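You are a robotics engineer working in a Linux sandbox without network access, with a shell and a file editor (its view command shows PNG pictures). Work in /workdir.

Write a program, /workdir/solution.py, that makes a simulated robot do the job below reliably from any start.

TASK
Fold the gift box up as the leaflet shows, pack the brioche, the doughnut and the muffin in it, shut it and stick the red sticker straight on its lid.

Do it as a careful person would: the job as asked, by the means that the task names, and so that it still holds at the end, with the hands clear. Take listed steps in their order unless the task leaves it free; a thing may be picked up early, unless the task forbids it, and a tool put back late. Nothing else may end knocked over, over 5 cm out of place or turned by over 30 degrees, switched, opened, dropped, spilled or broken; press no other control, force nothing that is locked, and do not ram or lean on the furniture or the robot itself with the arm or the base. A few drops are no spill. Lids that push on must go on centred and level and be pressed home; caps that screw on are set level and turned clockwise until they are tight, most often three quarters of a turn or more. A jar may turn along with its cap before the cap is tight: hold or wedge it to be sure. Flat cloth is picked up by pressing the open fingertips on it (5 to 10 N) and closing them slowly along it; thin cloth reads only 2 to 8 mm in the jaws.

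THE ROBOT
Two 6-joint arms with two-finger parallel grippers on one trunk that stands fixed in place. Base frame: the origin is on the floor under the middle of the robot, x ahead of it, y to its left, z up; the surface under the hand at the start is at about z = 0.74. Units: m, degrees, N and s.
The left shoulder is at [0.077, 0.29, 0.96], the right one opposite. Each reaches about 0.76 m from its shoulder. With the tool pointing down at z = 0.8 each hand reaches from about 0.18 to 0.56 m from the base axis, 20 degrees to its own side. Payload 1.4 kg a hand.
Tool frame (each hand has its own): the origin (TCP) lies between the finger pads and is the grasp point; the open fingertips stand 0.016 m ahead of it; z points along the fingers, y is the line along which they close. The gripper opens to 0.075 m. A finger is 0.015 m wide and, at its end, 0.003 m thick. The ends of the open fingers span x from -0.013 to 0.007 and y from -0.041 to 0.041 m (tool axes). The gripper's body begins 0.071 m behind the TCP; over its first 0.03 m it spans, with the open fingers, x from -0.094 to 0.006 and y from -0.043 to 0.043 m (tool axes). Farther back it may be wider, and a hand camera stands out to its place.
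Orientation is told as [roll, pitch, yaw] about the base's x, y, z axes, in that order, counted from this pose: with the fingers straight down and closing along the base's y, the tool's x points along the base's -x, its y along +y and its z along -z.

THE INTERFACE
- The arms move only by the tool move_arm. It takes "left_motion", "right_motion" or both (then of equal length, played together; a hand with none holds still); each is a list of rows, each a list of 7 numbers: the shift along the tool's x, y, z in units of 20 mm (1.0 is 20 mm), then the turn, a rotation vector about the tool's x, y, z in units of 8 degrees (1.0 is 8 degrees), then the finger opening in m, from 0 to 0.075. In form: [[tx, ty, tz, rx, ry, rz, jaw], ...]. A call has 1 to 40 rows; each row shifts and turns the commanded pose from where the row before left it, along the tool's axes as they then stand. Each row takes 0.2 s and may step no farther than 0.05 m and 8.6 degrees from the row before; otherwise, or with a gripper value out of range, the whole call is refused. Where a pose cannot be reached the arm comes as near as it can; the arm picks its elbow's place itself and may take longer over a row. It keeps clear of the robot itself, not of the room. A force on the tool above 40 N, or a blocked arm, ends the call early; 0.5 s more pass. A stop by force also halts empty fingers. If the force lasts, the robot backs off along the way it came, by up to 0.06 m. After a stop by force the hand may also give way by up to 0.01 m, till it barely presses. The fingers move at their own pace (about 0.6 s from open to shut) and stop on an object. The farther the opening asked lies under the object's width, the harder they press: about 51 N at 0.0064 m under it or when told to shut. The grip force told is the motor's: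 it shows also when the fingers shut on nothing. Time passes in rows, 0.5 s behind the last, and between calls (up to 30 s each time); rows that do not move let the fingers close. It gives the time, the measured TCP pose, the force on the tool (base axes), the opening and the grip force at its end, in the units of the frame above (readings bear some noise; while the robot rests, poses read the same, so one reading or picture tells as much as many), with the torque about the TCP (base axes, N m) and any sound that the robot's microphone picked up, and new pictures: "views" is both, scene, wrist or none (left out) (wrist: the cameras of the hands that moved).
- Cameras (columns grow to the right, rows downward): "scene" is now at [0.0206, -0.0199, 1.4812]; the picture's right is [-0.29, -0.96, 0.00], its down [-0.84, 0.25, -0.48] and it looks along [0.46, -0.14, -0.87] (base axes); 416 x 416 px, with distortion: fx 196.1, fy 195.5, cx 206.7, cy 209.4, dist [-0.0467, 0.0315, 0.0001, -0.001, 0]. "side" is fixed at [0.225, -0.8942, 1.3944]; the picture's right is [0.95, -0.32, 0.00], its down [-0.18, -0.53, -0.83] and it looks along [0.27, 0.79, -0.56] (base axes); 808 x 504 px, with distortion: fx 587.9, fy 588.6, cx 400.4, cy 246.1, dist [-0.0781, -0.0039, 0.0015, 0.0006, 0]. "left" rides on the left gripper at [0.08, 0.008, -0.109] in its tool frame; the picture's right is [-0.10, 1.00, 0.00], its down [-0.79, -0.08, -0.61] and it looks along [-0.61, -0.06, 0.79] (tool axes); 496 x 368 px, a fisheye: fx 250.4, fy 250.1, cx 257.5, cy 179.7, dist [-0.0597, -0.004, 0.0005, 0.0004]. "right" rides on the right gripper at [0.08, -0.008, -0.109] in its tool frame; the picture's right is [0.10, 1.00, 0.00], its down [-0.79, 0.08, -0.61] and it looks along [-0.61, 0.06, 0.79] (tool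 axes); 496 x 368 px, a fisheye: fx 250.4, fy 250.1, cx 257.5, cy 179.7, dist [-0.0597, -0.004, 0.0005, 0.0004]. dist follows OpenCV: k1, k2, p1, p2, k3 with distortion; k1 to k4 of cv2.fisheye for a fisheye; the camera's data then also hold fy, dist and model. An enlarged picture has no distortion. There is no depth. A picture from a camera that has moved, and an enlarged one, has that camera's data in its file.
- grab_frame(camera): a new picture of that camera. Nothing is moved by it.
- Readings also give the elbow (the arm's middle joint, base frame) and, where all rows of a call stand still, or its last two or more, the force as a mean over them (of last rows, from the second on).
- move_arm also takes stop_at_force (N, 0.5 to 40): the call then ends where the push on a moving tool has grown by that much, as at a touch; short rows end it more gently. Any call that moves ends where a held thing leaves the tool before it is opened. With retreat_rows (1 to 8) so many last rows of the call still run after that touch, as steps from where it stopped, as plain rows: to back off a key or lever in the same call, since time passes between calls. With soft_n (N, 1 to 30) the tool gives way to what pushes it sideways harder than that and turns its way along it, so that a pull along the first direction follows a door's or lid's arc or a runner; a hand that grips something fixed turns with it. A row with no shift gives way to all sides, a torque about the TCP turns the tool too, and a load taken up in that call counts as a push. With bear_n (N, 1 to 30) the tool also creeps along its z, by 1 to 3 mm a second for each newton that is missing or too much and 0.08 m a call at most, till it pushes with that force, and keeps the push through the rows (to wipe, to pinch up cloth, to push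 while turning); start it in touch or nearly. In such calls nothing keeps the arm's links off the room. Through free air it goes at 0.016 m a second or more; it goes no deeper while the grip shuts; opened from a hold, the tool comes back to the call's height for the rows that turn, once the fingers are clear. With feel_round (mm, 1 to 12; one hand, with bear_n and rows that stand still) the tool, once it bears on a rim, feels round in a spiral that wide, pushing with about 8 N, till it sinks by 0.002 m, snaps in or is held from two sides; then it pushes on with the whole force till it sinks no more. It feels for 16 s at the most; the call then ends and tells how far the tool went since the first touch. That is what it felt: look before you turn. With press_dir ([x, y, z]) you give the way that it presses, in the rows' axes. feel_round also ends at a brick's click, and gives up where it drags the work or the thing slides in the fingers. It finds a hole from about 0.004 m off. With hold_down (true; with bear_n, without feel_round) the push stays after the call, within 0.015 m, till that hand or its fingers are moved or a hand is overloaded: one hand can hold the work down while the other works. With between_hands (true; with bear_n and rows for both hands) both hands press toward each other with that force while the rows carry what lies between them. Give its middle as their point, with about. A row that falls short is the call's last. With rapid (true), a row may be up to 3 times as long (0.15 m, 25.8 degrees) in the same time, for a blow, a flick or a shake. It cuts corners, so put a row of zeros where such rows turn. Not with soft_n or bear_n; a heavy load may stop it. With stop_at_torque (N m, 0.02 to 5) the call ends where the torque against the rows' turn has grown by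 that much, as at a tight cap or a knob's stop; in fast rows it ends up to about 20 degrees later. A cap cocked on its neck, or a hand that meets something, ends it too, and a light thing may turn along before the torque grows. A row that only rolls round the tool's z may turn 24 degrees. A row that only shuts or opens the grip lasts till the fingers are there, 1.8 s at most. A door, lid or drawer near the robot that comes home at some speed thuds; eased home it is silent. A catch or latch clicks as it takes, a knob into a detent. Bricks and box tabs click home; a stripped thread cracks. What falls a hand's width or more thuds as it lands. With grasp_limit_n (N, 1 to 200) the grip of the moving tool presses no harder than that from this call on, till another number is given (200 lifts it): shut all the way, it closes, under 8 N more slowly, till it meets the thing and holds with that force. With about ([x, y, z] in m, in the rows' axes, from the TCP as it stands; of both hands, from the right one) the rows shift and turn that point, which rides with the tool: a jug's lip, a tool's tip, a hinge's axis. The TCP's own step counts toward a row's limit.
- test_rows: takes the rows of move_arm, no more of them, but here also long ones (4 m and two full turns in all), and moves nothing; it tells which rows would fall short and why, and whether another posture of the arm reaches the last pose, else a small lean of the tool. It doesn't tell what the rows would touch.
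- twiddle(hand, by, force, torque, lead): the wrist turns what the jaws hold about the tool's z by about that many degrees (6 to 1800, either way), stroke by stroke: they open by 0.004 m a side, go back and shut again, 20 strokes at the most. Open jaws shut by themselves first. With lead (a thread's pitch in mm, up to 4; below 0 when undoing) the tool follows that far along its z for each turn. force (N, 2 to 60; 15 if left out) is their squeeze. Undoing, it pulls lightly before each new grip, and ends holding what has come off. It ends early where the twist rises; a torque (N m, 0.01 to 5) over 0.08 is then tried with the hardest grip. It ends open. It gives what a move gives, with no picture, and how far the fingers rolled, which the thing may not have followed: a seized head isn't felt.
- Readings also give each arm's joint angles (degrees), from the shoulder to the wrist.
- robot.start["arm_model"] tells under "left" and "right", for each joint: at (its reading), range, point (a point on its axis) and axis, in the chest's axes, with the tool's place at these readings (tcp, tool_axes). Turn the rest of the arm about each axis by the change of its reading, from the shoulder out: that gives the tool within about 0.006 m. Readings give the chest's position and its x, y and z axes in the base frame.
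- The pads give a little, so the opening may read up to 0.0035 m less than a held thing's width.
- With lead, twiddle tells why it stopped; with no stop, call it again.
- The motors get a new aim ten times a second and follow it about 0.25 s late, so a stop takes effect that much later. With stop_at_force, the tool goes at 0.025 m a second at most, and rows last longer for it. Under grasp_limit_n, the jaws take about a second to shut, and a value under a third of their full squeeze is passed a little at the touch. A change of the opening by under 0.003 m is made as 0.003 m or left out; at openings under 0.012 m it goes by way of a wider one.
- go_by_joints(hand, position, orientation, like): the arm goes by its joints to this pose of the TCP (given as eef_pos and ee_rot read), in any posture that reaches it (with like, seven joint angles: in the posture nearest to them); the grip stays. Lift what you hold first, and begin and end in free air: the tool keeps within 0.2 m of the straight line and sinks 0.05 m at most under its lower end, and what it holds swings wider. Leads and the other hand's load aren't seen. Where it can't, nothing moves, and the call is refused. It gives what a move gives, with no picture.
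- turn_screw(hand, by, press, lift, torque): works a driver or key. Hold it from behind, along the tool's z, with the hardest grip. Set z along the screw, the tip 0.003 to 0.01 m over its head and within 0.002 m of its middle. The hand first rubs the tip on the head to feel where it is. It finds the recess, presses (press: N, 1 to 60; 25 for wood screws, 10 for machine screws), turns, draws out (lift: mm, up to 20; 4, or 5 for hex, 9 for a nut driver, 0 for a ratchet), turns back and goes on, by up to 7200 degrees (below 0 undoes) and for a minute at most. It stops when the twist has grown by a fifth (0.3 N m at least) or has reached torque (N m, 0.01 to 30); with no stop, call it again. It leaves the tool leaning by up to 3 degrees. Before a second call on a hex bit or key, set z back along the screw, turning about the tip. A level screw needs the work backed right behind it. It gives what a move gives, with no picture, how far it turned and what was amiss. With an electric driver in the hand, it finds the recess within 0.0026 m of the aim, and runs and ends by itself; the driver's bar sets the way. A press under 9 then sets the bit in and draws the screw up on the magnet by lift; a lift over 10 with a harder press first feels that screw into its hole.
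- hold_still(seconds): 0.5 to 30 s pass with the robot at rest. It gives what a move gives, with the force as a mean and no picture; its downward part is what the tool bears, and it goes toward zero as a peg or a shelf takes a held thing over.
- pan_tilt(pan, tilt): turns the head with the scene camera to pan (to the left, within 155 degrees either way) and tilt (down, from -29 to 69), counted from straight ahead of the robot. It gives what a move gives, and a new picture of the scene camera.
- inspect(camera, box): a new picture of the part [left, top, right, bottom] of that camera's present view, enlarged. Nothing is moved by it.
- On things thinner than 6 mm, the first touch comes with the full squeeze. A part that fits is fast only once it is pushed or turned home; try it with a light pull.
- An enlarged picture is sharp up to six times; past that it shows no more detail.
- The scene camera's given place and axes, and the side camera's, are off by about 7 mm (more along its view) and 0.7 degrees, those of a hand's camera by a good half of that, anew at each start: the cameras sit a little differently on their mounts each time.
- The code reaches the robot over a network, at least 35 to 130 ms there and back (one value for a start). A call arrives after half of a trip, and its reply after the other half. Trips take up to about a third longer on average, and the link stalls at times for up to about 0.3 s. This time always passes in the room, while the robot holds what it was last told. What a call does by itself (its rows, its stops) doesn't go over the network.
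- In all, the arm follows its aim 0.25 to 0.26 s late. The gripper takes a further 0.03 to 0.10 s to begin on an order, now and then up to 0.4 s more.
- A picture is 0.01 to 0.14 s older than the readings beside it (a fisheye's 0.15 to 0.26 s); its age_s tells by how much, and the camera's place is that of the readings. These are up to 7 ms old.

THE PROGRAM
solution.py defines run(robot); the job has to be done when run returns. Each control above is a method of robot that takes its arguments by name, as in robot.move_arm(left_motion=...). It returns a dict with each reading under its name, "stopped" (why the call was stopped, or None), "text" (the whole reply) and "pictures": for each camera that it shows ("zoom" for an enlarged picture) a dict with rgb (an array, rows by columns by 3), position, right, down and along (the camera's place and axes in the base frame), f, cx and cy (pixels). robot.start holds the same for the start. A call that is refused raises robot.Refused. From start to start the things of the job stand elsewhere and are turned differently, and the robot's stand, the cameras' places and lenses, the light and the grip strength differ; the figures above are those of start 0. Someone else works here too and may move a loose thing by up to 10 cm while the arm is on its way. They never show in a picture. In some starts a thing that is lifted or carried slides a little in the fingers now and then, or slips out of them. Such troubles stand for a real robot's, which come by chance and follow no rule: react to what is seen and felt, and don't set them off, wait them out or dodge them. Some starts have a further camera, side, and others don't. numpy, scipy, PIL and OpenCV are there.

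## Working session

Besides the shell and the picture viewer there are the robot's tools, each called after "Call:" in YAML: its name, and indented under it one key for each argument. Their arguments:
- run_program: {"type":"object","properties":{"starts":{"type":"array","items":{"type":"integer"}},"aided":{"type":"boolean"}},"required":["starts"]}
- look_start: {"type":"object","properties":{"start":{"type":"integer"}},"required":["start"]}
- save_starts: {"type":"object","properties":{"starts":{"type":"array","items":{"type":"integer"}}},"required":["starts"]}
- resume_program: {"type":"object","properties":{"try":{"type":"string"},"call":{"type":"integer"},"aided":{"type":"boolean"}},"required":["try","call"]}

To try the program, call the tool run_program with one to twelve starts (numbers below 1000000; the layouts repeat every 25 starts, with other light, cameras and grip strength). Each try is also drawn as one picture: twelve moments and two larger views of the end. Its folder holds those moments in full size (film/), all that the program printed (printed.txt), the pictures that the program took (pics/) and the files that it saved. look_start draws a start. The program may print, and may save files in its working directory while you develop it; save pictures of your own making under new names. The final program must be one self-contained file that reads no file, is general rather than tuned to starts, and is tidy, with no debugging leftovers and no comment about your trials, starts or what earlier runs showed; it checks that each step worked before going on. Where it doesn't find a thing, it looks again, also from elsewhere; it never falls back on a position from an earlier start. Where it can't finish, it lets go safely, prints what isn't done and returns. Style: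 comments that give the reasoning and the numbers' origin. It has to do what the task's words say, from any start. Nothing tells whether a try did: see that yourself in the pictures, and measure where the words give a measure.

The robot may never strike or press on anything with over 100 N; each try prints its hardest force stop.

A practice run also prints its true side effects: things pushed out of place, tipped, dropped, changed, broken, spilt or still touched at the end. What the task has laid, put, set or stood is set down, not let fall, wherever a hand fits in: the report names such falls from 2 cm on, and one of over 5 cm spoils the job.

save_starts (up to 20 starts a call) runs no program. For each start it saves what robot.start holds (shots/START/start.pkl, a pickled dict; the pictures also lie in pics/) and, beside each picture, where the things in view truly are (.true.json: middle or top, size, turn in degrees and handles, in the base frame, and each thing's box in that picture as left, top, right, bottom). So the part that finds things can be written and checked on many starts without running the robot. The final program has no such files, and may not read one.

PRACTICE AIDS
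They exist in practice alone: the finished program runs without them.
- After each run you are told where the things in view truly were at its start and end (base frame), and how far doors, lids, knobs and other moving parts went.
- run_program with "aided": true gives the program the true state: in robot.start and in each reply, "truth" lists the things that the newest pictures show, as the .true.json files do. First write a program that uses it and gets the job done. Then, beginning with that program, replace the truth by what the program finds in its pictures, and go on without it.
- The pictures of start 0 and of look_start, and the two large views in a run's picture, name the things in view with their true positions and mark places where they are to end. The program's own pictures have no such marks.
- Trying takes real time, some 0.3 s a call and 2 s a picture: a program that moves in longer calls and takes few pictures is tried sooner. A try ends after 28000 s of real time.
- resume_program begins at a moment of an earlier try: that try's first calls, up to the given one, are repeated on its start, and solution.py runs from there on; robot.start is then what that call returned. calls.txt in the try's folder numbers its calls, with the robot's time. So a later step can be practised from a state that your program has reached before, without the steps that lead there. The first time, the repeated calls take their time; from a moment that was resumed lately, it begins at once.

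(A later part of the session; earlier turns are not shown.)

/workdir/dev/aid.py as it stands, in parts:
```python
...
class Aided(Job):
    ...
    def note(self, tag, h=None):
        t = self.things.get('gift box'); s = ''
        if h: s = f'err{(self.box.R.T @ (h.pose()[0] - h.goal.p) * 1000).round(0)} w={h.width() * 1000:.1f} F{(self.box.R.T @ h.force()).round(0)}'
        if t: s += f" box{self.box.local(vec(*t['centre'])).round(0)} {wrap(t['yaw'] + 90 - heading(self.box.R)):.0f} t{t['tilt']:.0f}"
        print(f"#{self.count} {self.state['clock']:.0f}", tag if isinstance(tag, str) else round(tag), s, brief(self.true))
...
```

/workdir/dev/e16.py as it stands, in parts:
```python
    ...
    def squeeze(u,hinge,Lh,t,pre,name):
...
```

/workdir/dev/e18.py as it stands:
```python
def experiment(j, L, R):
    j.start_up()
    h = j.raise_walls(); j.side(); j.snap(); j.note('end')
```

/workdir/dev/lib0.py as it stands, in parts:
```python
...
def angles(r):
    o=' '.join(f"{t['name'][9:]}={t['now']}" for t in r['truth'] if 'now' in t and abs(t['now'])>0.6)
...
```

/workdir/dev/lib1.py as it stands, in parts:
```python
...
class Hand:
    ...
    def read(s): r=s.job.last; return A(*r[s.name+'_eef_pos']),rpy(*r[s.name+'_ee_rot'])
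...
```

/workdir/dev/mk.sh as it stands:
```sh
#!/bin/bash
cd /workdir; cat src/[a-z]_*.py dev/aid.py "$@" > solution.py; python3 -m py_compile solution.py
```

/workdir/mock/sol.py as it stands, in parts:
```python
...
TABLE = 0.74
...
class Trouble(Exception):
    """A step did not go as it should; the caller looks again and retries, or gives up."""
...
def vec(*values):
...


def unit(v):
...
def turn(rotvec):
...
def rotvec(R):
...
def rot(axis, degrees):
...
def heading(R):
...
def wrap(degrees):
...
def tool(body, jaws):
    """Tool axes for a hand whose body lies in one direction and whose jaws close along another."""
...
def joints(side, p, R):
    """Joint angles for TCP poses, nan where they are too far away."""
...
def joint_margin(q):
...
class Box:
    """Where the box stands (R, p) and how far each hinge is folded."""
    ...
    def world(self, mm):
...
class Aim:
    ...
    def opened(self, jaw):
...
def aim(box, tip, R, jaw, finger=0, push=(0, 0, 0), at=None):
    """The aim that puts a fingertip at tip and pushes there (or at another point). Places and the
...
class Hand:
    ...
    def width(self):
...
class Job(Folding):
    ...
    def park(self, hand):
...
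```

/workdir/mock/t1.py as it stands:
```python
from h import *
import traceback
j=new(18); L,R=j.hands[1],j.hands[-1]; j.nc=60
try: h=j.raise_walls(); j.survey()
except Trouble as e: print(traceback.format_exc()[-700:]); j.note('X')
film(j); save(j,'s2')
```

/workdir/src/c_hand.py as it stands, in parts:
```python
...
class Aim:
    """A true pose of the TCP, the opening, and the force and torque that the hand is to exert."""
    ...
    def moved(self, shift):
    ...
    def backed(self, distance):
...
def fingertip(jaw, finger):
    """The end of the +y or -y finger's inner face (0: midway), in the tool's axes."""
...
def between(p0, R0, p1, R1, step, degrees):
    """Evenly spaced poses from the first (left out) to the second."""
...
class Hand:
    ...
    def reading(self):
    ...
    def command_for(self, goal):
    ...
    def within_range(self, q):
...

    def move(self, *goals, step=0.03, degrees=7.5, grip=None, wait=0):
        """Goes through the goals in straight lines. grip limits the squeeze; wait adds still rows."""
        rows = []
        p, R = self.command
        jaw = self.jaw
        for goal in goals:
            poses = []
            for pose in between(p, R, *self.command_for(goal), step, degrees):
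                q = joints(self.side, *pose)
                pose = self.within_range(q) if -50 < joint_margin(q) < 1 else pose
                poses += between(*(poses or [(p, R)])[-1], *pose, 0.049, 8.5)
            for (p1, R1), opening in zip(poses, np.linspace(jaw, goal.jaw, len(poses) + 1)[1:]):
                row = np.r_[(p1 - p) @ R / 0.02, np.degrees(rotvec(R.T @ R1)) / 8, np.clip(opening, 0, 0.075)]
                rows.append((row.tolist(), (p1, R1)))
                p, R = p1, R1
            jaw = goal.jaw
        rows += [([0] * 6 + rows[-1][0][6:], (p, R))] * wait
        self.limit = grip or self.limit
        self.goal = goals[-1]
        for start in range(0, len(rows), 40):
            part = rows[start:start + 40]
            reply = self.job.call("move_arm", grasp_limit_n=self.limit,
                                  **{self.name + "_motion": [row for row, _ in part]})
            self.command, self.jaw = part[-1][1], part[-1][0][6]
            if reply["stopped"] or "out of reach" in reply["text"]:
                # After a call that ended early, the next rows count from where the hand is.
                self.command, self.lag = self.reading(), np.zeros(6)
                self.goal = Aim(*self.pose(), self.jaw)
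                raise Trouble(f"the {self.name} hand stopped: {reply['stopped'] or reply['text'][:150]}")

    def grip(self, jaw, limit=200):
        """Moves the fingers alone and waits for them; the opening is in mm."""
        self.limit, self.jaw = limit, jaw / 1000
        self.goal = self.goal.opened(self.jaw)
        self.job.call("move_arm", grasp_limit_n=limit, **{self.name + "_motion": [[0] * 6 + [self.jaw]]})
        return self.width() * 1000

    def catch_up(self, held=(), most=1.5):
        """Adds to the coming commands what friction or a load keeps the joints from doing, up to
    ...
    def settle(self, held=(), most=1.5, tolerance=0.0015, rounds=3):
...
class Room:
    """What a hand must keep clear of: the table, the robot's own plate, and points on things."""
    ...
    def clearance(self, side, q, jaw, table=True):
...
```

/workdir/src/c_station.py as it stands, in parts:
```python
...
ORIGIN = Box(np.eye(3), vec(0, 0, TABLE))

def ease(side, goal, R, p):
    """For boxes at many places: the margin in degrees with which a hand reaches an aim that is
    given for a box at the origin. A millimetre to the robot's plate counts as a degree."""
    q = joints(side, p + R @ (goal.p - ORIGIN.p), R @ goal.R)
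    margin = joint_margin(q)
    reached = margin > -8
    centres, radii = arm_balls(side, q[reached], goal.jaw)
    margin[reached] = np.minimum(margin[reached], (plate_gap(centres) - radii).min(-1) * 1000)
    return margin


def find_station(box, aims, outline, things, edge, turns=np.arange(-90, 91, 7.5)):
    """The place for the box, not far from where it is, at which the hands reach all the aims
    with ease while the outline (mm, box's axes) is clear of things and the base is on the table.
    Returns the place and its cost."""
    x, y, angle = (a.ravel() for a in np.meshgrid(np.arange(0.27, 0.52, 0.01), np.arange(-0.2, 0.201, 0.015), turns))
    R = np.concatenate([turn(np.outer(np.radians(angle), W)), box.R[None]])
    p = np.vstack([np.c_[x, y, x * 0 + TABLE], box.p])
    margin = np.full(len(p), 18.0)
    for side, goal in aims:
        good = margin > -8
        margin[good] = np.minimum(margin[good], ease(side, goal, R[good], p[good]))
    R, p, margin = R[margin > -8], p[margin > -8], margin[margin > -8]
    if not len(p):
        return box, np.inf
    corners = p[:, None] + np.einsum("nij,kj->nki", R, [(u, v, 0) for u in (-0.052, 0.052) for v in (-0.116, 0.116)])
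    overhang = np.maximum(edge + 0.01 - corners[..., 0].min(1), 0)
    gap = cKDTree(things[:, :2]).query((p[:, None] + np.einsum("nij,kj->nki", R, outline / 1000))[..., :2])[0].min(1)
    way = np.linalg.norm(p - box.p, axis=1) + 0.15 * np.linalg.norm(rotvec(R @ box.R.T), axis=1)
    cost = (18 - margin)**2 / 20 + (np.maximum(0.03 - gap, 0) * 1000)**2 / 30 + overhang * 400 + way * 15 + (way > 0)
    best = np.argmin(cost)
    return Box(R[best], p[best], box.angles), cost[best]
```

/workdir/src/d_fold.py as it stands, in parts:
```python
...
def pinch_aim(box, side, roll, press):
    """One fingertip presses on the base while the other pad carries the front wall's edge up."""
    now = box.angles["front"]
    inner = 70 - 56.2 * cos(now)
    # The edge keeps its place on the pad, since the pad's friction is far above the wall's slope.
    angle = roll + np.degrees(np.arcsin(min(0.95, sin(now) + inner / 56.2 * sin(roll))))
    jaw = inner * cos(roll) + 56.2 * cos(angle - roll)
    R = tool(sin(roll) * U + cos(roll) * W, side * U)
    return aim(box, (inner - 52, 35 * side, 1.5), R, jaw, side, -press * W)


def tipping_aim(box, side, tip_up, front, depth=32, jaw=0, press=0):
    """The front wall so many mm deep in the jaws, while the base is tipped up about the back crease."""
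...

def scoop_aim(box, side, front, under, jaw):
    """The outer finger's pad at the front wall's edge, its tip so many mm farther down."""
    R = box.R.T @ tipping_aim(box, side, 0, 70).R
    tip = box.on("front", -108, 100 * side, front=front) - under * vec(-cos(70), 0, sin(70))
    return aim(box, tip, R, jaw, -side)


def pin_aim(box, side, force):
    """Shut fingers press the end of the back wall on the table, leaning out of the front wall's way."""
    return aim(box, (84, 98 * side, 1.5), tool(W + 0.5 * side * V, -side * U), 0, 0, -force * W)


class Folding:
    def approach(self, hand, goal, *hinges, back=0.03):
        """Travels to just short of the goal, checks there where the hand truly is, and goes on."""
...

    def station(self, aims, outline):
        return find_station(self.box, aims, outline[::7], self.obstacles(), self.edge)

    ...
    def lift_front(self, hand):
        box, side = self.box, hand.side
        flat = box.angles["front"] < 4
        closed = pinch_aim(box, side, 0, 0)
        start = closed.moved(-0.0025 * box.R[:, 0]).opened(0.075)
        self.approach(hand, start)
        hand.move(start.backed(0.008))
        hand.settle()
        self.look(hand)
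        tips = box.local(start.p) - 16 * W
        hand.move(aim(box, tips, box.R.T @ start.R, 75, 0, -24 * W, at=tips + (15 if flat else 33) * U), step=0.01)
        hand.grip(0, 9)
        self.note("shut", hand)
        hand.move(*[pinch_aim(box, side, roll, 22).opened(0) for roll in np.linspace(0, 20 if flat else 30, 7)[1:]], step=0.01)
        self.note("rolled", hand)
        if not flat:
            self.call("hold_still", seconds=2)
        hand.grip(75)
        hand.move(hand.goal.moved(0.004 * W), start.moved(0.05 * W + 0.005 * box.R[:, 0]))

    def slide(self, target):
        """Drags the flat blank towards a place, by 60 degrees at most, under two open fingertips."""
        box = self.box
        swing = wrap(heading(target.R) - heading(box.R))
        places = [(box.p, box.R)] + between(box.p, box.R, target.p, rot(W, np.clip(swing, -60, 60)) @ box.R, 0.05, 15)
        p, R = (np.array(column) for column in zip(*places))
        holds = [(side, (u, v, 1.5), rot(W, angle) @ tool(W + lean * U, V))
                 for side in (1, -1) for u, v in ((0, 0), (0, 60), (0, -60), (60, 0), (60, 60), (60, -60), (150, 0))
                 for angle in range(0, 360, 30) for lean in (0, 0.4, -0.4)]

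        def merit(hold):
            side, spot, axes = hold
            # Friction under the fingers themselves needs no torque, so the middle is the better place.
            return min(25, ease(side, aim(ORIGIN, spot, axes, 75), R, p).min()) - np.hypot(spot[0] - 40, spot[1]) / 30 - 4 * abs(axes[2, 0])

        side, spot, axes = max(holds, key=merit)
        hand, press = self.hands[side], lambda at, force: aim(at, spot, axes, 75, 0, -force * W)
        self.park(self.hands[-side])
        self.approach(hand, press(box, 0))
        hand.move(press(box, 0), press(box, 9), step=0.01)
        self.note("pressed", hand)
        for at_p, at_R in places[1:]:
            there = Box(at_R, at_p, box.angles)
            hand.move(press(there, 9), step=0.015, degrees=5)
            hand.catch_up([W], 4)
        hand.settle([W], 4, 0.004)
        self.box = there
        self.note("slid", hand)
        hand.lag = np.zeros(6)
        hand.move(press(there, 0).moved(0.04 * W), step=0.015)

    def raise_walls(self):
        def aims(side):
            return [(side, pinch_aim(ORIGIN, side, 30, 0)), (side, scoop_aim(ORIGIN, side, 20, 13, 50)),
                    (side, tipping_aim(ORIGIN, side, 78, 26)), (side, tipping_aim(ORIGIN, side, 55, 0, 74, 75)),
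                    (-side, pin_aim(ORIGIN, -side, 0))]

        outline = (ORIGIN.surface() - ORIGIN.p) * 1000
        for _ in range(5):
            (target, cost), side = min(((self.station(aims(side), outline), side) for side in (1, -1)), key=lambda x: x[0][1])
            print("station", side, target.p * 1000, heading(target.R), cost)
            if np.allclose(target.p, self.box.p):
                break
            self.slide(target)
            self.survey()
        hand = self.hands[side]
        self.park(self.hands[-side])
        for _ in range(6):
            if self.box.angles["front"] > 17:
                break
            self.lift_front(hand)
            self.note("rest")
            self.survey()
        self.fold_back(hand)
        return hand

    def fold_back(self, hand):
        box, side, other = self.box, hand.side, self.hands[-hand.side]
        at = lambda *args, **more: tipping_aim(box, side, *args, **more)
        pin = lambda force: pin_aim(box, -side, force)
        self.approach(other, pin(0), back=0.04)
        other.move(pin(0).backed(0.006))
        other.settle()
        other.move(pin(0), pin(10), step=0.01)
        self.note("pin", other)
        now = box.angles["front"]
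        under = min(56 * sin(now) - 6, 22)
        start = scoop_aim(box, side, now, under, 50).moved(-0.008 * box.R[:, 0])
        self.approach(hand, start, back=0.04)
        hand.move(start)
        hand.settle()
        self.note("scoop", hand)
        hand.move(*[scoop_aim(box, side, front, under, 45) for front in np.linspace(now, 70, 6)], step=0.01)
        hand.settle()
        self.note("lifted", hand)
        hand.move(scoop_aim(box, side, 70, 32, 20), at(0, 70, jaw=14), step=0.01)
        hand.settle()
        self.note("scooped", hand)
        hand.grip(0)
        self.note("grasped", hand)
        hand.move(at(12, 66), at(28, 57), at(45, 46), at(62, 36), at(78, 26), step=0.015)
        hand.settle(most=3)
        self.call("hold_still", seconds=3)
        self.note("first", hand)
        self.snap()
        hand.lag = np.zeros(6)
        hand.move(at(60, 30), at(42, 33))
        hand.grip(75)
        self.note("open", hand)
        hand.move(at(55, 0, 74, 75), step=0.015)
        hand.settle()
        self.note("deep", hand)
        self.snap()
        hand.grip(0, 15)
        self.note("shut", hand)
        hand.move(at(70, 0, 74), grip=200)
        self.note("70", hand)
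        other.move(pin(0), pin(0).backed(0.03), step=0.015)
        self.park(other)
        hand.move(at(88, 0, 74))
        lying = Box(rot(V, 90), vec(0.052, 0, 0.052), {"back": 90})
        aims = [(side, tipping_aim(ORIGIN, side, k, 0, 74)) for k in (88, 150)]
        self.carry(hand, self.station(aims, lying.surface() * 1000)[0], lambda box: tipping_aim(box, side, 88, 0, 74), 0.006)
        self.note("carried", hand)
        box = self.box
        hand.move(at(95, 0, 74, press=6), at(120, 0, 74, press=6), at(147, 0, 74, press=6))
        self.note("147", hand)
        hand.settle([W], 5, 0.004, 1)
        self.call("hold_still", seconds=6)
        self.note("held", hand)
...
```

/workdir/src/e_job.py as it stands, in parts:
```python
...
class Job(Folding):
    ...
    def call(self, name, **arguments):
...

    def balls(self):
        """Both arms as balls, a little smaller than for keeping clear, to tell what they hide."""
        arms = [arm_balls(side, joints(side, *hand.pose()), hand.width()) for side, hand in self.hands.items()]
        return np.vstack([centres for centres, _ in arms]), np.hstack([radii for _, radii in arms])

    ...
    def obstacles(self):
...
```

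```bash
cd /workdir && python3 - <<'E'
s=open('/workdir/src/c_hand.py').read()
a=s.index("    def move(self, *goals"); b=s.index("    def grip(")
s=s[:a]+'''    def rows_to(self, goal, step, degrees):
        """The rows from the present command to a goal, in a straight line as far as the joints allow."""
        poses = [self.command]
        for pose in between(*self.command, *self.command_for(goal), step, degrees):
            q = joints(self.side, *pose)
            poses += between(*poses[-1], *(self.within_range(q) if -50 < joint_margin(q) < 1 else pose), 0.049, 8.5)
        openings = np.linspace(self.jaw, goal.jaw, len(poses))[1:]
        self.command, self.jaw, self.goal = poses[-1], goal.jaw, goal
        return [[*(p1 - p) @ R / 0.02, *np.degrees(rotvec(R.T @ R1)) / 8, opening]
                for (p, R), (p1, R1), opening in zip(poses, poses[1:], openings)]

    def move(self, *goals, **manner):
        self.job.move({self: goals}, **manner)

    def restart(self):
        """After a call that ended early, the next rows count from where the hand is."""
        self.command, self.lag = self.reading(), np.zeros(6)
        self.goal = Aim(*self.pose(), self.jaw)

'''+s[b:]
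open('/workdir/src/c_hand.py','w').write(s)

s=open('/workdir/src/e_job.py').read()
s=s.replace('''    def balls(self):''','''    def move(self, goals, step=0.03, degrees=7.5, grip=None, wait=0):
        """Takes one hand or both through their goals, in step. grip limits the squeeze."""
        before = {hand: (hand.command, hand.jaw, hand.goal) for hand in goals}
        rows = {hand: [] for hand in goals}
        try:
            for stage in zip(*goals.values()):
                for hand, goal in zip(goals, stage):
                    rows[hand] += hand.rows_to(goal, step, degrees)
                count = max(map(len, rows.values()))
                for hand in goals:
                    rows[hand] += [[0] * 6 + [hand.jaw]] * (count - len(rows[hand]))
        except Trouble:
            for hand in goals:
                hand.command, hand.jaw, hand.goal = before[hand]
            raise
        for hand in goals:
            hand.limit = grip or hand.limit
            rows[hand] += [[0] * 6 + [hand.jaw]] * wait
        for start in range(0, count + wait, 40):
            parts = {hand.name + "_motion": np.array(rows[hand][start:start + 40]).tolist() for hand in goals}
            reply = self.call("move_arm", grasp_limit_n=max(hand.limit for hand in goals), **parts)
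            if reply["stopped"] or "out of reach" in reply["text"]:
                for hand in goals:
                    hand.restart()
                raise Trouble(f"an arm stopped: {reply['stopped'] or 'out of reach'}")

    def balls(self):''')
open('/workdir/src/e_job.py','w').write(s)

s=open('/workdir/src/c_station.py').read()
a=s.index("def ease("); b=s.index("def find_station")
s=s[:a]+'''def ease(side, q, jaw, room):
    """The margin, in degrees, with which a hand takes postures. A millimetre of room counts as a degree."""
    margin = joint_margin(q)
    reached = margin > -8
    margin[reached] = np.minimum(margin[reached], room.clearance(side, q[reached], jaw, table=False) * 1000)
    return margin


'''+s[b:]
s=s.replace("    margin = np.full(len(p), 18.0)\n","    margin, room = np.full(len(p), 18.0), Room(things)\n")
s=s.replace("        margin[good] = np.minimum(margin[good], ease(side, goal, R[good], p[good]))","        q = joints(side, p[good] + R[good] @ (goal.p - ORIGIN.p), R[good] @ goal.R)\n        margin[good] = np.minimum(margin[good], ease(side, q, goal.jaw, room))")
s=s.replace("turns=np.arange(-90, 91, 7.5)","turns=np.arange(-75, 76, 7.5)").replace("(way > 0)","2 * (way > 0)")
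open('/workdir/src/c_station.py','w').write(s)

s=open('/workdir/src/d_fold.py').read()
a=s.index("    def slide("); b=s.index("    def raise_walls(")
s=s[:a]+'''    def slide(self, target):
        """Drags the flat blank towards a place under a fingertip of each hand, by 50 degrees at most."""
        box, room = self.box, Room(self.obstacles())
        swing = np.clip(wrap(heading(target.R) - heading(box.R)), -50, 50)
        places = [(box.p, box.R)] + between(box.p, box.R, target.p, rot(W, swing) @ box.R, 0.012, 4)
        p, R = (np.array(column) for column in zip(*places))
        # The two spots lie side by side, as the robot sees them, halfway through the turn.
        across = 0.085 * R[len(R) // 2].T @ V

        def presses(side, middle, lean):
            tips = p + R @ (vec(*middle, 0.0015) + side * across)
            axes = tool(W + lean * unit(vec(0.06, 0.3 * side, TABLE) - tips.mean(0)), side * U)
            return [Aim(tip - axes @ fingertip(0, 0), axes, 0, np.r_[-8 * W, 0, 0, 0]) for tip in tips]

        def merit(choice):
            middle, lean = choice
            margins = []
            for side in self.hands:
                path = presses(side, middle, lean)
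                margins.append(ease(side, joints(side, np.array([a.p for a in path]), path[0].R), 0, room).min())
            return min(20, *margins) - 8 * lean - 40 * np.linalg.norm(middle - vec(0.03, 0))

        middles = [(u, v) for u in (0, 0.03, 0.06, 0.1) for v in (-0.03, 0, 0.03)]
        choice = max(((middle, lean) for middle in middles for lean in (0.2, 0.45, 0.7)), key=merit)
        paths = {hand: presses(side, *choice) for side, hand in self.hands.items()}
        for hand, path in paths.items():
            self.approach(hand, path[0])
        self.move({hand: [path[0].backed(0), *path] for hand, path in paths.items()}, step=0.015)
        for hand in paths:
            hand.catch_up([W], 3)
        self.move({hand: path[-1:] for hand, path in paths.items()})
        self.box = Box(R[-1], p[-1], box.angles)
        for hand in paths:
            self.note("slid", hand)
            hand.lag = np.zeros(6)
        self.move({hand: [path[-1].moved(0.04 * W)] for hand, path in paths.items()}, step=0.015)

'''+s[b:]
s=s.replace("20 if flat else 30, 7","22, 7").replace("pinch_aim(ORIGIN, side, 30, 0)), (side, scoop_aim(ORIGIN, side, 20, 13, 50))","pinch_aim(ORIGIN, side, 22, 0)), (side, scoop_aim(ORIGIN, side, 20, 13, 50).backed(0.03))")
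s=s.replace("        self.approach(hand, start, back=0.04)\n        hand.move(start)\n        hand.settle()\n        self.note(\"scoop\"","        self.approach(hand, start)\n        hand.move(start)\n        hand.settle()\n        self.note(\"scoop\"")
s=s.replace('["front"] > 17','["front"] > 15')
open('/workdir/src/d_fold.py','w').write(s)
E
cd mock; sed -i 's/j.nc=60/j.nc=40/' t1.py; time python3 t1.py | cut -c1-150
```

```text
station 1 [360. -80. 740.] 7.499999999999999 3.4833193079190057
12 slid err[-9. 12.  1.] w=-2 F[-9.  5. 12.] box [ 2. -2. -0.] [-0.  0. 14.]  | back|Lfm0:32 back|Lfp0:32 base|Rfp0:17 L
12 slid err[5. 2. 1.] w=-2 F[7. 1. 3.] box [ 2. -2. -0.] [-0.  0. 14.]  | 
station 1 [360. -80. 740.] 7.499999999999999 2.936963697639265
21 slid err[-16.   8.   1.] w=-2 F[-10.   7.  13.] box [ 2. -3. -0.] [-0.  0. 10.]  | base|Rfp0:17 base|Lfm0:13 back|Lfm0:12 L
21 slid err[1. 0. 1.] w=-2 F[ 8. -1.  3.] box [ 2. -3. -0.] [-0.  0. 10.]  | 
station 1 [360. -80. 740.] 7.499999999999999 2.776247067254654
28 slid err[-14.   6.   1.] w=-2 F[-10.   6.  13.] box [ 2. -4. -0.] [-0.  0.  9.]  | base|Lfm0:12 base|Rfp0:10 Lbody|Rbody:6
28 slid err[ 8. -3.  1.] w=-2 F[ 8. -1.  4.] box [ 2. -4. -0.] [-0.  0.  9.]  | 
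station 1 [360. -80. 740.] 7.499999999999999 2.7245346797653442
34 slid err[-11.   6.   1.] w=-2 F[-9.  6. 12.] box [ 3. -4. -0.] [-0.  0.  8.]  | base|Lfm0:12 base|Rfp0:11 Lfm2|Rfp3:1 Lf
34 slid err[ 4. -3.  1.] w=-2 F[ 7. -0.  6.] box [ 3. -4. -0.] [-0.  0.  8.]  | 
station 1 [360. -80. 740.] 7.499999999999999 2.7113392785590085
41 slid err[-12.   7.   1.] w=-2 F[-9.  6. 12.] box [ 2. -4. -0.] [-0.  0.  7.]  | base|Lfm0:12 base|Rfp0:10
41 slid err[ 5. -2.  1.] w=-2 F[ 6. -0.  6.] box [ 2. -4. -0.] [-0.  0.  7.]  | 
52 shut err[ 1.  3. -1.] w=67 F[-2.  8. 25.] box [ 0. -0. -0.] [-0. -0.  0.]  | base|Lfp0:24 base|Lfm0:11 base|Rfp0:7 Lb
54 rolled err[-2.  1.  0.] w=64 F[-6. 11. 23.] box [ 0. -0. -0.] [-0. -0.  0.] front=28 | base|Lfp0:23
57 rest  box [ 5. -1. -0.] [ 0. -0. -0.] front=10 | base|Lfp0:26
64 shut err[ 2.  4. -0.] w=70 F[-3.  8. 26.] box [ 0.  0. -0.] [-0. -0.  0.] front=10 | base|Lfp0:26
66 rolled err[-0.  3.  1.] w=65 F[-7. 12. 24.] box [ 0. -0. -0.] [-0. -0.  0.] front=39 | base|Lfp0:24
71 rest  box [ 9.  0. -0.] [-0. -0. -0.] front=18 | base|Lfp0:27
77 pin err[ 0. -3.  3.] w=-2 F[ 2. -3. 13.] box [0. 0. 0.] [0. 0. 0.] front=18 | back|Rfp0:3 back|Rfm0:3
83 scoop err[ 1.  1. -1.] w=50 F[-3.  4.  3.] box [0. 0. 0.] [0. 0. 0.] front=18 | back|Rfp0:3 back|Rfm0:3
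88 lifted err[-1.  4. -3.] w=45 F[-3.  2. -1.] box [13.  9.  7.] [ 0.  7. -6.] front=34 back=7 | back|Rfm0:8 back|Rfp0:6 leaflet|tuck:0
91 scooped err[ 5. -5.  5.] w=15 F[ 4. -3.  4.] box [18. 12.  3.] [ 0.  3. -8.] front=36 back=3 | back|Rfm0:9 back|Rfp0:4 leaflet|tuck:1
93 grasped err[  1. -17.  13.] w=1 F[ 1. -1.  4.] box [ 6.  9. -0.] [-0.  0. -1.] front=68 | back|Rfm0:12 back|Rfp0:9
101 first err[-4. -3.  7.] w=1 F[-2. -3.  5.] box [41. 25. 48.] [ 0. 65. -1.] front=42 back=64 | back|Rfm0:15 back|Rfp0:6 doughnut|innerL
104 open err[ 1.  0. -2.] w=75 F[ 3. -4.  0.] box [18. 24. 26.] [ 0. 29. -1.] front=35 back=29 | back|Rfm0:13 leaflet|tuck:1 back|Rfp0:0
106 deep err[ 1.  1. -1.] w=75 F[ 2. -1.  4.] box [18. 24. 26.] [ 0. 29. -1.] front=35 back=29 | back|Rfm0:11 back|Rfp0:1
107 shut err[-1.  2. -3.] w=4 F[ 1. -0.  2.] box [29. 25. 37.] [ 1. 45. -2.] front=12 back=44 | back|Rfm0:12 fearL|Lfp3:1 front|Lfp3:1 b
108 70 err[ 6. -1.  6.] w=1 F[-5.  5.  5.] box [44. 23. 48.] [ 1. 65. -2.] back=65 | back|Rfm0:12 front|Lfp3:2 leaflet|tuck:1
carried to [350. -80. 740.] 37.5
116 carried err[ 11. -14.  11.] w=1 F[ 3. -5.  5.] box [64.  9. 56.] [-1. 85. -1.] back=83 | back|Rfm0:12 leaflet|tuck:2 bearL|outerL
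118 147 err[ 5. -9.  7.] w=1 F[-5.  0. 10.] box [91. 17. 30.] [  2. 147.  -1.] back=146 | fearL|Lbody:9 bearL|outerL:3 brioche|inn
125 held err[-1. -0.  5.] w=1 F[-3. -0.  9.] box [84. 26. 30.] [  3. 147.  -1.] back=147 | brioche|innerL:2 base|bearL:2 base|bearR
127 90 err[-9. -8.  9.] w=2 F[ 1. -3.  7.] box [37. 17. 53.] [ 1. 94. -1.] back=93 | base|bearL:2 base|bearR:2 bearL|outerL:1
128 open err[-1.  0. -0.] w=60 F[-0. -1.  2.] box [39. 19. 53.] [ 0. 88. -0.] front=36 back=88 | front|Lfp3:2
131 shallow err[-2.  2. -3.] w=1 F[-1.  1. -1.] box [59. 20. 53.] [ 1. 77.  0.] front=27 back=80 | front|Lfm2:31 front|Lfp0:24 front|Lfm1:1
carried to [360. -80. 740.] 29.999999999999996
137 down err[ 1.  2. -4.] w=1 F[0. 0. 5.] box [ 1. 21.  0.] [0. 0. 0.] front=88 back=87 | 
real	1m2.391s
user	1m1.804s
sys	0m0.487s
```

```bash
cd /workdir && python3 - <<'E'
s=open('/workdir/src/d_fold.py').read()
s=s.replace("tips.mean(0)), side * U)","tips.mean(0)), rot(W, 20 * side) @ V)")
s=s.replace('''def pin_aim(box, side, force):
    """Shut fingers press the end of the back wall on the table, leaning out of the front wall's way."""
    return aim(box, (84, 98 * side, 1.5),''','''def pin_aim(box, side, u, force):
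    """Shut fingers press the side of the blank on the table, leaning out of the front wall's way."""
    return aim(box, (u, 98 * side, 1.5),''')
s=s.replace("pin_aim(ORIGIN, -side, 0)","pin_aim(ORIGIN, -side, 84, 0)")
a=s.index("        pin = lambda force"); b=s.index('        now = box.angles["front"]\n        under')
s=s[:a]+"        self.press(other, pin_aim(box, -side, -10, 12))\n"+s[b:]
s=s.replace('''        self.note("grasped", hand)
''','''        box.angles["front"] = 70
        self.note("grasped", hand)
        other.move(other.goal.backed(0.025), step=0.015)
        self.press(other, pin_aim(box, -side, 84, 12))
''')
s=s.replace('''        other.move(pin(0), pin(0).backed(0.03), step=0.015)
''','''        other.move(other.goal.backed(0.03), step=0.015)
        self.box = Box(box.R @ rot(V, 70), box.world(52 * U - 52 * rot(V, 70) @ U), {"back": 70})
''').replace('''        self.park(other)
        hand.move(at(88, 0, 74))
''','''        self.park(other)
        self.box = box
        hand.move(at(88, 0, 74))
''')
s=s.replace('''    def station(self''','''    def press(self, hand, goal):
        self.approach(hand, goal, back=0.025)
        hand.move(goal.backed(0.006))
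        hand.settle()
        hand.move(goal.backed(0), goal, step=0.01)
        self.note("pressed", hand)

    def station(self''')
open('/workdir/src/d_fold.py','w').write(s)
E
cd mock; time python3 t1.py | cut -c1-130 | grep -v "^[0-9]* \(shut err.*25\.\]\|rolled\)"
```

```text
station 1 [360. -80. 740.] 7.499999999999999 3.4833193079190057
8 slid err[-11.  11.   1.] w=-2 F[-9.  5. 10.] box [-1. -5. -0.] [-0.  0. 15.]  | back|Lfp0:33 base|Rfm0:18 base|Lfp0:10
8 slid err[ 6. -1.  1.] w=-2 F[6. 2. 4.] box [-1. -5. -0.] [-0.  0. 15.]  | 
station 1 [360. -80. 740.] 7.499999999999999 2.931133218550138
15 slid err[-15.   6.   1.] w=-2 F[-9.  5. 11.] box [ 3. -6. -0.] [-0.  0. 12.]  | back|Lfp0:12 base|Lfp0:12 base|Rfm0:10
15 slid err[12. -3.  1.] w=-2 F[ 9. -2.  4.] box [ 3. -6. -0.] [-0.  0. 12.]  | 
station 1 [360. -80. 740.] 7.499999999999999 2.8310968946455626
21 slid err[-13.   5.   1.] w=-2 F[-9.  5. 12.] box [ 2. -5. -0.] [-0.  0. 10.]  | base|Lfp0:11 base|Rfm0:10
21 slid err[ 9. -3.  1.] w=-2 F[ 8. -1.  5.] box [ 2. -5. -0.] [-0.  0. 10.]  | 
station 1 [360. -80. 740.] 7.499999999999999 2.8000689035208497
27 slid err[-11.   4.   1.] w=-2 F[-8.  5. 11.] box [ 3. -4. -0.] [-0.  0.  9.]  | base|Lfp0:11 base|Rfm0:11
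27 slid err[ 7. -4.  1.] w=-2 F[ 7. -2.  7.] box [ 3. -4. -0.] [-0.  0.  9.]  | 
station 1 [360. -80. 740.] 7.499999999999999 2.7787174987831693
33 slid err[-12.   7.   1.] w=-2 F[-8.  6. 12.] box [ 2. -4. -0.] [-0.  0.  9.]  | base|Lfp0:12 base|Rfm0:10
33 slid err[ 8. -3.  1.] w=-2 F[ 7. -2.  6.] box [ 2. -4. -0.] [-0.  0.  9.]  | 
51 rest  box [ 5. -0. -0.] [ 0. -0. -0.] front=10 | base|Lfp0:26
58 shut err[ 2.  4. -0.] w=70 F[-2.  9. 26.] box [ 0.  0. -0.] [-0. -0.  0.] front=10 | base|Lfp0:26
65 rest  box [ 9.  0. -0.] [-0. -0. -0.] front=18 | base|Lfp0:27
71 pressed err[ 0. -3.  3.] w=-2 F[ 1. -3. 16.] box [ 0.  0. -0.] [ 0. -0. -0.] front=18 | base|Rfp0:8 base|Rfm0:7
77 scoop err[ 1.  2. -1.] w=50 F[-3.  4.  4.] box [ 0.  1. -0.] [ 0. -0. -0.] front=18 | base|Rfp0:8 base|Rfm0:7
82 lifted err[ 0.  6. -4.] w=45 F[-3.  3. -4.] box [9. 2. 2.] [ 1. -0. -4.] front=53 | base|Rfm0:9 base|Rfp0:8 leaflet|tuck:1
85 scooped err[ 1. -1.  1.] w=14 F[ 0. -2.  3.] box [17.  0. -0.] [ 0. -0. -7.] front=36 | base|Rfm0:11 base|Rfp0:7 leaflet|tuck:1
87 grasped err[13. -5. 15.] w=3 F[-1.  6. 12.] box [16.  0. -0.] [ 0. -0. -7.] front=61 | base|Rfm0:11 base|Rfp0:7 leaflet|tuck:1
93 pressed err[32.  6.  3.] w=-2 F[ 1. -1. 12.] box [26.  4. -0.] [ 0. -0.  3.] front=67 lid=10 tuck=4 | base|Rfm0:10 back|Rfp0:6 
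102 first err[-1. -1.  2.] w=1 F[-3.  0.  3.] box [54. 13. 43.] [ 0. 54. -0.] front=51 back=54 lid=12 tuck=5 | back|Rfm0:9 back|Rf
105 open err[ 5. -0. -1.] w=75 F[ 3. -4. -1.] box [33. 12. 19.] [-0. 22.  1.] front=37 back=21 lid=11 tuck=4 | back|Rfm0:9 back|Rf
106 deep err[ 1.  1. -1.] w=75 F[ 2. -1.  4.] box [33. 12. 19.] [-0. 22.  1.] front=37 back=21 lid=11 tuck=4 | back|Rfm0:7 back|Rf
108 shut err[-3.  3. -6.] w=2 F[ 0. -0.  2.] box [43. 15. 31.] [ 0. 35. -1.] front=20 back=35 lid=12 tuck=4 | back|Rfm0:8 back|Rfp
109 70 err[-16.   6. -15.] w=1 F[-4.  3. -2.] box [46. 16. 31.] [ 1. 35. -3.] front=37 back=34 lid=13 tuck=5 | back|Rfm0:9 back|Rf
carried to [350. -80. 740.] 37.5
117 carried err[ 1.  2. -6.] w=1 F[ 2. -4.  0.] box [88. 14. 41.] [-0. 42. -1.] front=46 back=36 lid=12 | back|Rfm0:7 back|Rfp0:4 
119 147 err[-5. -1. -8.] w=1 F[-9.  3.  9.] box [160.  10.  17.] [ 0. 18. -2.] front=126 back=36 lid=17 wingR=7 | base|Lfp0:176 fe
126 held err[ 12.   2. -23.] w=1 F[-4.  2.  4.] box [180.  14.   8.] [ 0.  9. -1.] front=135 back=33 lid=14 wingR=13 | base|Lfp0:9
128 90 err[ -2.  10. -11.] w=1 F[ 2. -5. -1.] box [96. 24. 39.] [ 2. 27.  0.] front=65 back=25 lid=9 wingR=3 | base|Lfp0:11 innerR
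130 open err[ 1.  6. -8.] w=60 F[ 2. -4. -1.] box [85. 24. 21.] [-0. 23.  2.] front=79 back=23 lid=6 wingR=3 | leaflet|tuck:0
132 shallow err[ 1.  2. -7.] w=-2 F[-1.  0. -3.] box [85. 24. 21.] [-0. 23.  2.] front=79 back=23 lid=6 wingR=3 | 
carried to [360. -80. 740.] 29.999999999999996
138 down err[ -2.  16. -16.] w=-2 F[ 1. -1.  4.] box [73. 40. 21.] [-2. 23.  9.] front=79 back=23 lid=6 wingR=3 | 
real	0m51.283s
user	0m50.650s
sys	0m0.539s
```

```bash
cd /workdir && python3 - <<'E'
s=open('/workdir/src/d_fold.py').read()
a=s.index("def scoop_aim("); b=s.index("def pin_aim(")
s=s[:a]+s[b:]
a=s.index("        self.press(other, pin_aim(box, -side, -10, 12))"); b=s.index("        hand.move(at(12, 66)")
s=s[:a]+'''        self.press(other, pin_aim(box, -side, 84, 12))
        start = at(0, 66, jaw=62).moved(box.R @ vec(-0.004, 0, -0.002))
        self.approach(hand, start)
        hand.move(start)
        hand.settle()
        self.note("open", hand)
        hand.move(at(0, 66), step=0.002, grip=15)
        hand.grip(0)
        self.note("grasped", hand)
'''+s[b:]
s=s.replace("scoop_aim(ORIGIN, side, 20, 13, 50).backed(0.03)","tipping_aim(ORIGIN, side, 0, 66, jaw=62).backed(0.03)")
s=s.replace('["front"] > 15','["front"] > 33').replace("for _ in range(6):\n            if self.box.angles","for _ in range(8):\n            if self.box.angles")
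s=s.replace('''            return [Aim(tip - axes @ fingertip(0, 0), axes, 0, np.r_[-8 * W, 0, 0, 0]) for tip in tips]''','''            # The soft arm has to be told of the table's friction, or it would stay 20 mm behind.
            pushes = [-6 * W] + [-6 * W + 4 * unit(b - a + 1e-9) for a, b in zip(tips, tips[1:])]
            lever = axes @ fingertip(0, 0)
            return [Aim(tip - lever, axes, 0, np.r_[push, np.cross(lever, push)]) for tip, push in zip(tips, pushes)]''')
s=s.replace('''        for hand in paths:
            hand.catch_up([W], 3)
        self.move({hand: path[-1:] for hand, path in paths.items()})
''','')
s=s.replace('''            self.approach(hand, path[0])
''','''            self.approach(hand, path[0], back=0.015)
            hand.move(path[0].backed(0.008))
            hand.settle()
''')
s=s.replace('''            self.note("slid", hand)
            hand.lag = np.zeros(6)
''','''            self.note("slid", hand)
''')
open('/workdir/src/d_fold.py','w').write(s)
E
sed -i 's/2 \* (way > 0)/4 * (way > 0)/' src/c_station.py
cd mock; time python3 t1.py | cut -c1-130 | grep -v "^[0-9]* \(shut err.*2[456]\.\]\|rolled\)" | head -24; cd ..; dev/mk.sh dev/e18.py
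```

```text
station 1 [350. -80. 740.] 7.499999999999999 5.305587033887726
11 slid err[ 1. -3.  1.] w=-2 F[-9.  6.  7.] box [-4. -8. -0.] [ 0. -0. 13.]  | back|Lfp0:24 base|Rfm0:17 base|Lfp0:4
11 slid err[ 6. -5.  1.] w=-2 F[ 9. -1.  8.] box [-4. -8. -0.] [ 0. -0. 13.]  | 
station 1 [350. -80. 740.] 7.499999999999999 5.040349330961378
20 slid err[3. 2. 1.] w=-2 F[-8.  5.  9.] box [ 4. -1. -0.] [0. 0. 3.]  | base|Lfp0:27 base|Rfm0:26 back|Lfp0:7
20 slid err[5. 3. 1.] w=-2 F[-7. -5.  8.] box [ 4. -1. -0.] [0. 0. 3.]  | 
station 1 [354.7 -80.  740. ] 10.419162221434075 1.1563127566193203
38 rest  box [ 4. -1. -0.] [-0. -0. -0.] front=10 | base|Lfp0:27
50 rest  box [ 6. -0. -0.] [ 0. -0. -0.] front=18 | base|Lfp0:27
63 rest  box [10.  0. -0.] [ 0. -0. -0.] front=23 | base|Lfp0:14
76 rest  box [ 8.  1. -0.] [ 0. -0. -1.] front=27 | base|Lfp0:25
82 shut err[ 2.  4. -0.] w=69 F[-4.  8. 27.] box [ 0.  0. -0.] [-0. -0.  0.] front=27 | base|Lfp0:26
89 rest  box [ 9.  1. -0.] [-0. -0. -1.] front=30 | base|Lfp0:26 leaflet|tuck:1
102 rest  box [ 8.  1. -0.] [-0. -0. -1.] front=31 lid=3 | base|Lfp0:26 leaflet|tuck:3
115 rest  box [ 0. -1. -0.] [-0. -0. -4.] front=32 | base|Lfp0:26 leaflet|tuck:2
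129 rest  box [12. -3. -0.] [-0. -0. -3.] front=33 lid=3 | base|Lfp0:25 leaflet|tuck:1
135 pressed err[ 0. -2.  3.] w=-2 F[-6. -1. 15.] box [-0.  0.  0.] [0. 0. 0.] front=33 lid=6 tuck=3 | back|Rfm0:8 back|Rfp0:5 leaf
140 open err[-2. -0.  1.] w=62 F[-2.  4.  3.] box [-0.  0.  0.] [0. 0. 0.] front=33 lid=6 tuck=3 | back|Rfm0:8 back|Rfp0:5 leaflet
142 grasped err[-0. -1.  1.] w=1 F[-4.  3.  2.] box [ 1.  1. -0.] [ 0.  0. -0.] front=65 lid=6 tuck=3 | back|Rfm0:13 back|Rfp0:10 
151 first err[ 1. -1.  2.] w=1 F[-3. -1.  0.] box [42.  2. 52.] [ 0. 77. -0.] front=27 back=76 lid=8 tuck=4 | back|Rfm0:11 back|Rf
153 open err[-0.  1. -0.] w=75 F[ 5. -2. -0.] box [12.  2. 32.] [ 0. 37. -1.] front=36 back=36 lid=8 tuck=4 | back|Rfm0:12 back|Rf
155 deep err[-1.  1.  1.] w=75 F[2. 0. 3.] box [12.  2. 32.] [ 0. 37. -1.] front=36 back=36 lid=8 tuck=4 | back|Rfm0:10 back|Rfp0:
157 shut err[-1.  1.  1.] w=2 F[-1.  1.  3.] box [23.  3. 42.] [ 1. 52. -1.] front=3 back=52 lid=9 tuck=4 | back|Rfm0:11 back|Rfp0
158 70 err[ 1. -0.  4.] w=2 F[-6.  3.  3.] box [36.  3. 49.] [ 1. 68. -1.] back=67 lid=9 tuck=4 | back|Rfm0:12 back|Rfp0:3 leaflet
real	1m10.624s
user	1m9.878s
sys	0m0.492s
```

```bash
cd /workdir && python3 - <<'E'
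s=open('/workdir/src/d_fold.py').read()
s=s.replace('["front"] > 33','["front"] > 26').replace("np.linspace(0, 22, 7)","np.linspace(0, 22 if flat else 26, 7)")
s=s.replace('''        hand.grip(75)
        hand.move(hand.goal.moved(0.004 * W), start''','''        hand.jaw = min(0.075, hand.width() + 0.003)
        hand.move(hand.goal.moved(0.005 * W).opened(hand.jaw), start''')
open('/workdir/src/d_fold.py','w').write(s)
E
dev/mk.sh dev/e18.py
```

```text
(no output)
```

Call:
run_program:
  starts: [18]
  aided: true

```text
start 18: the program ran to its end; ended at 187 s after 136 calls; force stops 0; side effects: gift box back is still touched; picture: runs/026_start18/film.png
truly, at the start (base frame, m): gift box middle [0.347, -0.084, 0.741], turned -59.0 degrees; brioche middle [0.295, 0.195, 0.757]; gift box inside top [0.35, -0.082, 0.742], turned -59.0 degrees; doughnut middle [0.386, 0.196, 0.758]; muffin middle [0.475, 0.192, 0.758]; red sticker middle [0.473, -0.453, 0.815], turned -110.0 degrees; gift box left back ear middle [0.343, 0.073, 0.741], turned to 0.0 degrees (shut 90.0, open 0.0); gift box left inner wall middle [0.241, 0.09, 0.741], turned to 0.0 degrees (shut 90.0, open 0.0); gift box left wall top middle [0.256, 0.065, 0.741], turned to 0.0 degrees (shut 90.0, open 0.0); cocoa bun packet middle [0.355, -0.74, 0.819], turned -90.0 degrees; gift box left outer wall middle [0.272, 0.039, 0.741], turned to 0.0 degrees (shut 90.0, open 0.0); gift box left lid wing middle [0.417, 0.108, 0.741], turned to 0.0 degrees (shut 90.0, open 0.0); label feeder middle [0.518, -0.469, 0.777], turned -110.0 degrees; sugared bun packet middle [0.445, -0.74, 0.819], turned -85.0 degrees; gift box left front ear middle [0.209, -0.009, 0.741], turned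 to -0.0 degrees (shut 90.0, open 0.0); gift box back wall middle [0.415, -0.043, 0.741], turned to -0.0 degrees (shut 90.0, open 0.0)
truly, at the end (base frame, m): gift box middle [0.35, -0.081, 0.741], turned -72.0 degrees; brioche middle [0.295, 0.195, 0.757]; gift box inside top [0.354, -0.08, 0.742], turned -72.0 degrees; doughnut middle [0.386, 0.196, 0.758]; muffin middle [0.475, 0.192, 0.758]; red sticker middle [0.473, -0.453, 0.815], turned -110.0 degrees; gift box right back ear middle [0.467, -0.186, 0.741], turned to 0.1 degrees (shut 90.0, open 0.0); gift box right lid wing middle [0.542, -0.154, 0.741], turned to 0.1 degrees (shut 90.0, open 0.0); gift box right outer wall middle [0.395, -0.218, 0.741], turned to 0.1 degrees (shut 90.0, open 0.0); gift box right wall top middle [0.404, -0.247, 0.741], turned to -0.0 degrees (shut 90.0, open 0.0); gift box back wall middle [0.426, -0.056, 0.741], turned to -0.0 degrees (shut 90.0, open 0.0); gift box front wall middle [0.278, -0.105, 0.754], turned to 28.9 degrees (shut 90.0, open 0.0); gift box right inner wall middle [0.413, -0.275, 0.741], turned to -0.0 degrees (shut 90.0, open 0.0); gift box lid middle [0.501, -0.032, 0.741], turned to 0.0 degrees (shut 90.0, open 0.0); gift box left front ear middle [0.237, 0.025, 0.754], turned to 0.0 degrees (shut 90.0, open 0.0); gift box right front ear middle [0.321, -0.234, 0.754], turned to 0.1 degrees (shut 90.0, open 0.0)
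truly, parts that move: gift box left back ear turns from 90 (shut) to 0 (open) degrees: 0 at the start, 0 to 0.1 on the way, 0.1 at the end; gift box left inner wall turns from 90 (shut) to 0 (open) degrees: 0 at the start, 0 to 0 on the way, -0 at the end; gift box left wall top turns from 90 (shut) to 0 (open) degrees: 0 at the start, 0 to 0 on the way, -0 at the end; gift box left outer wall turns from 90 (shut) to 0 (open) degrees: 0 at the start, 0 to 0.2 on the way, 0 at the end; gift box left lid wing turns from 90 (shut) to 0 (open) degrees: 0 at the start, 0 to 0.1 on the way, 0.1 at the end; gift box left front ear turns from 90 (shut) to 0 (open) degrees: -0 at the start, -0 to -0 on the way, 0 at the end; gift box back wall turns from 90 (shut) to 0 (open) degrees: -0 at the start, -0 to -0 on the way, -0 at the end; gift box right front ear turns from 90 (shut) to 0 (open) degrees: -0 at the start, -0 to 0.1 on the way, 0.1 at the end
```

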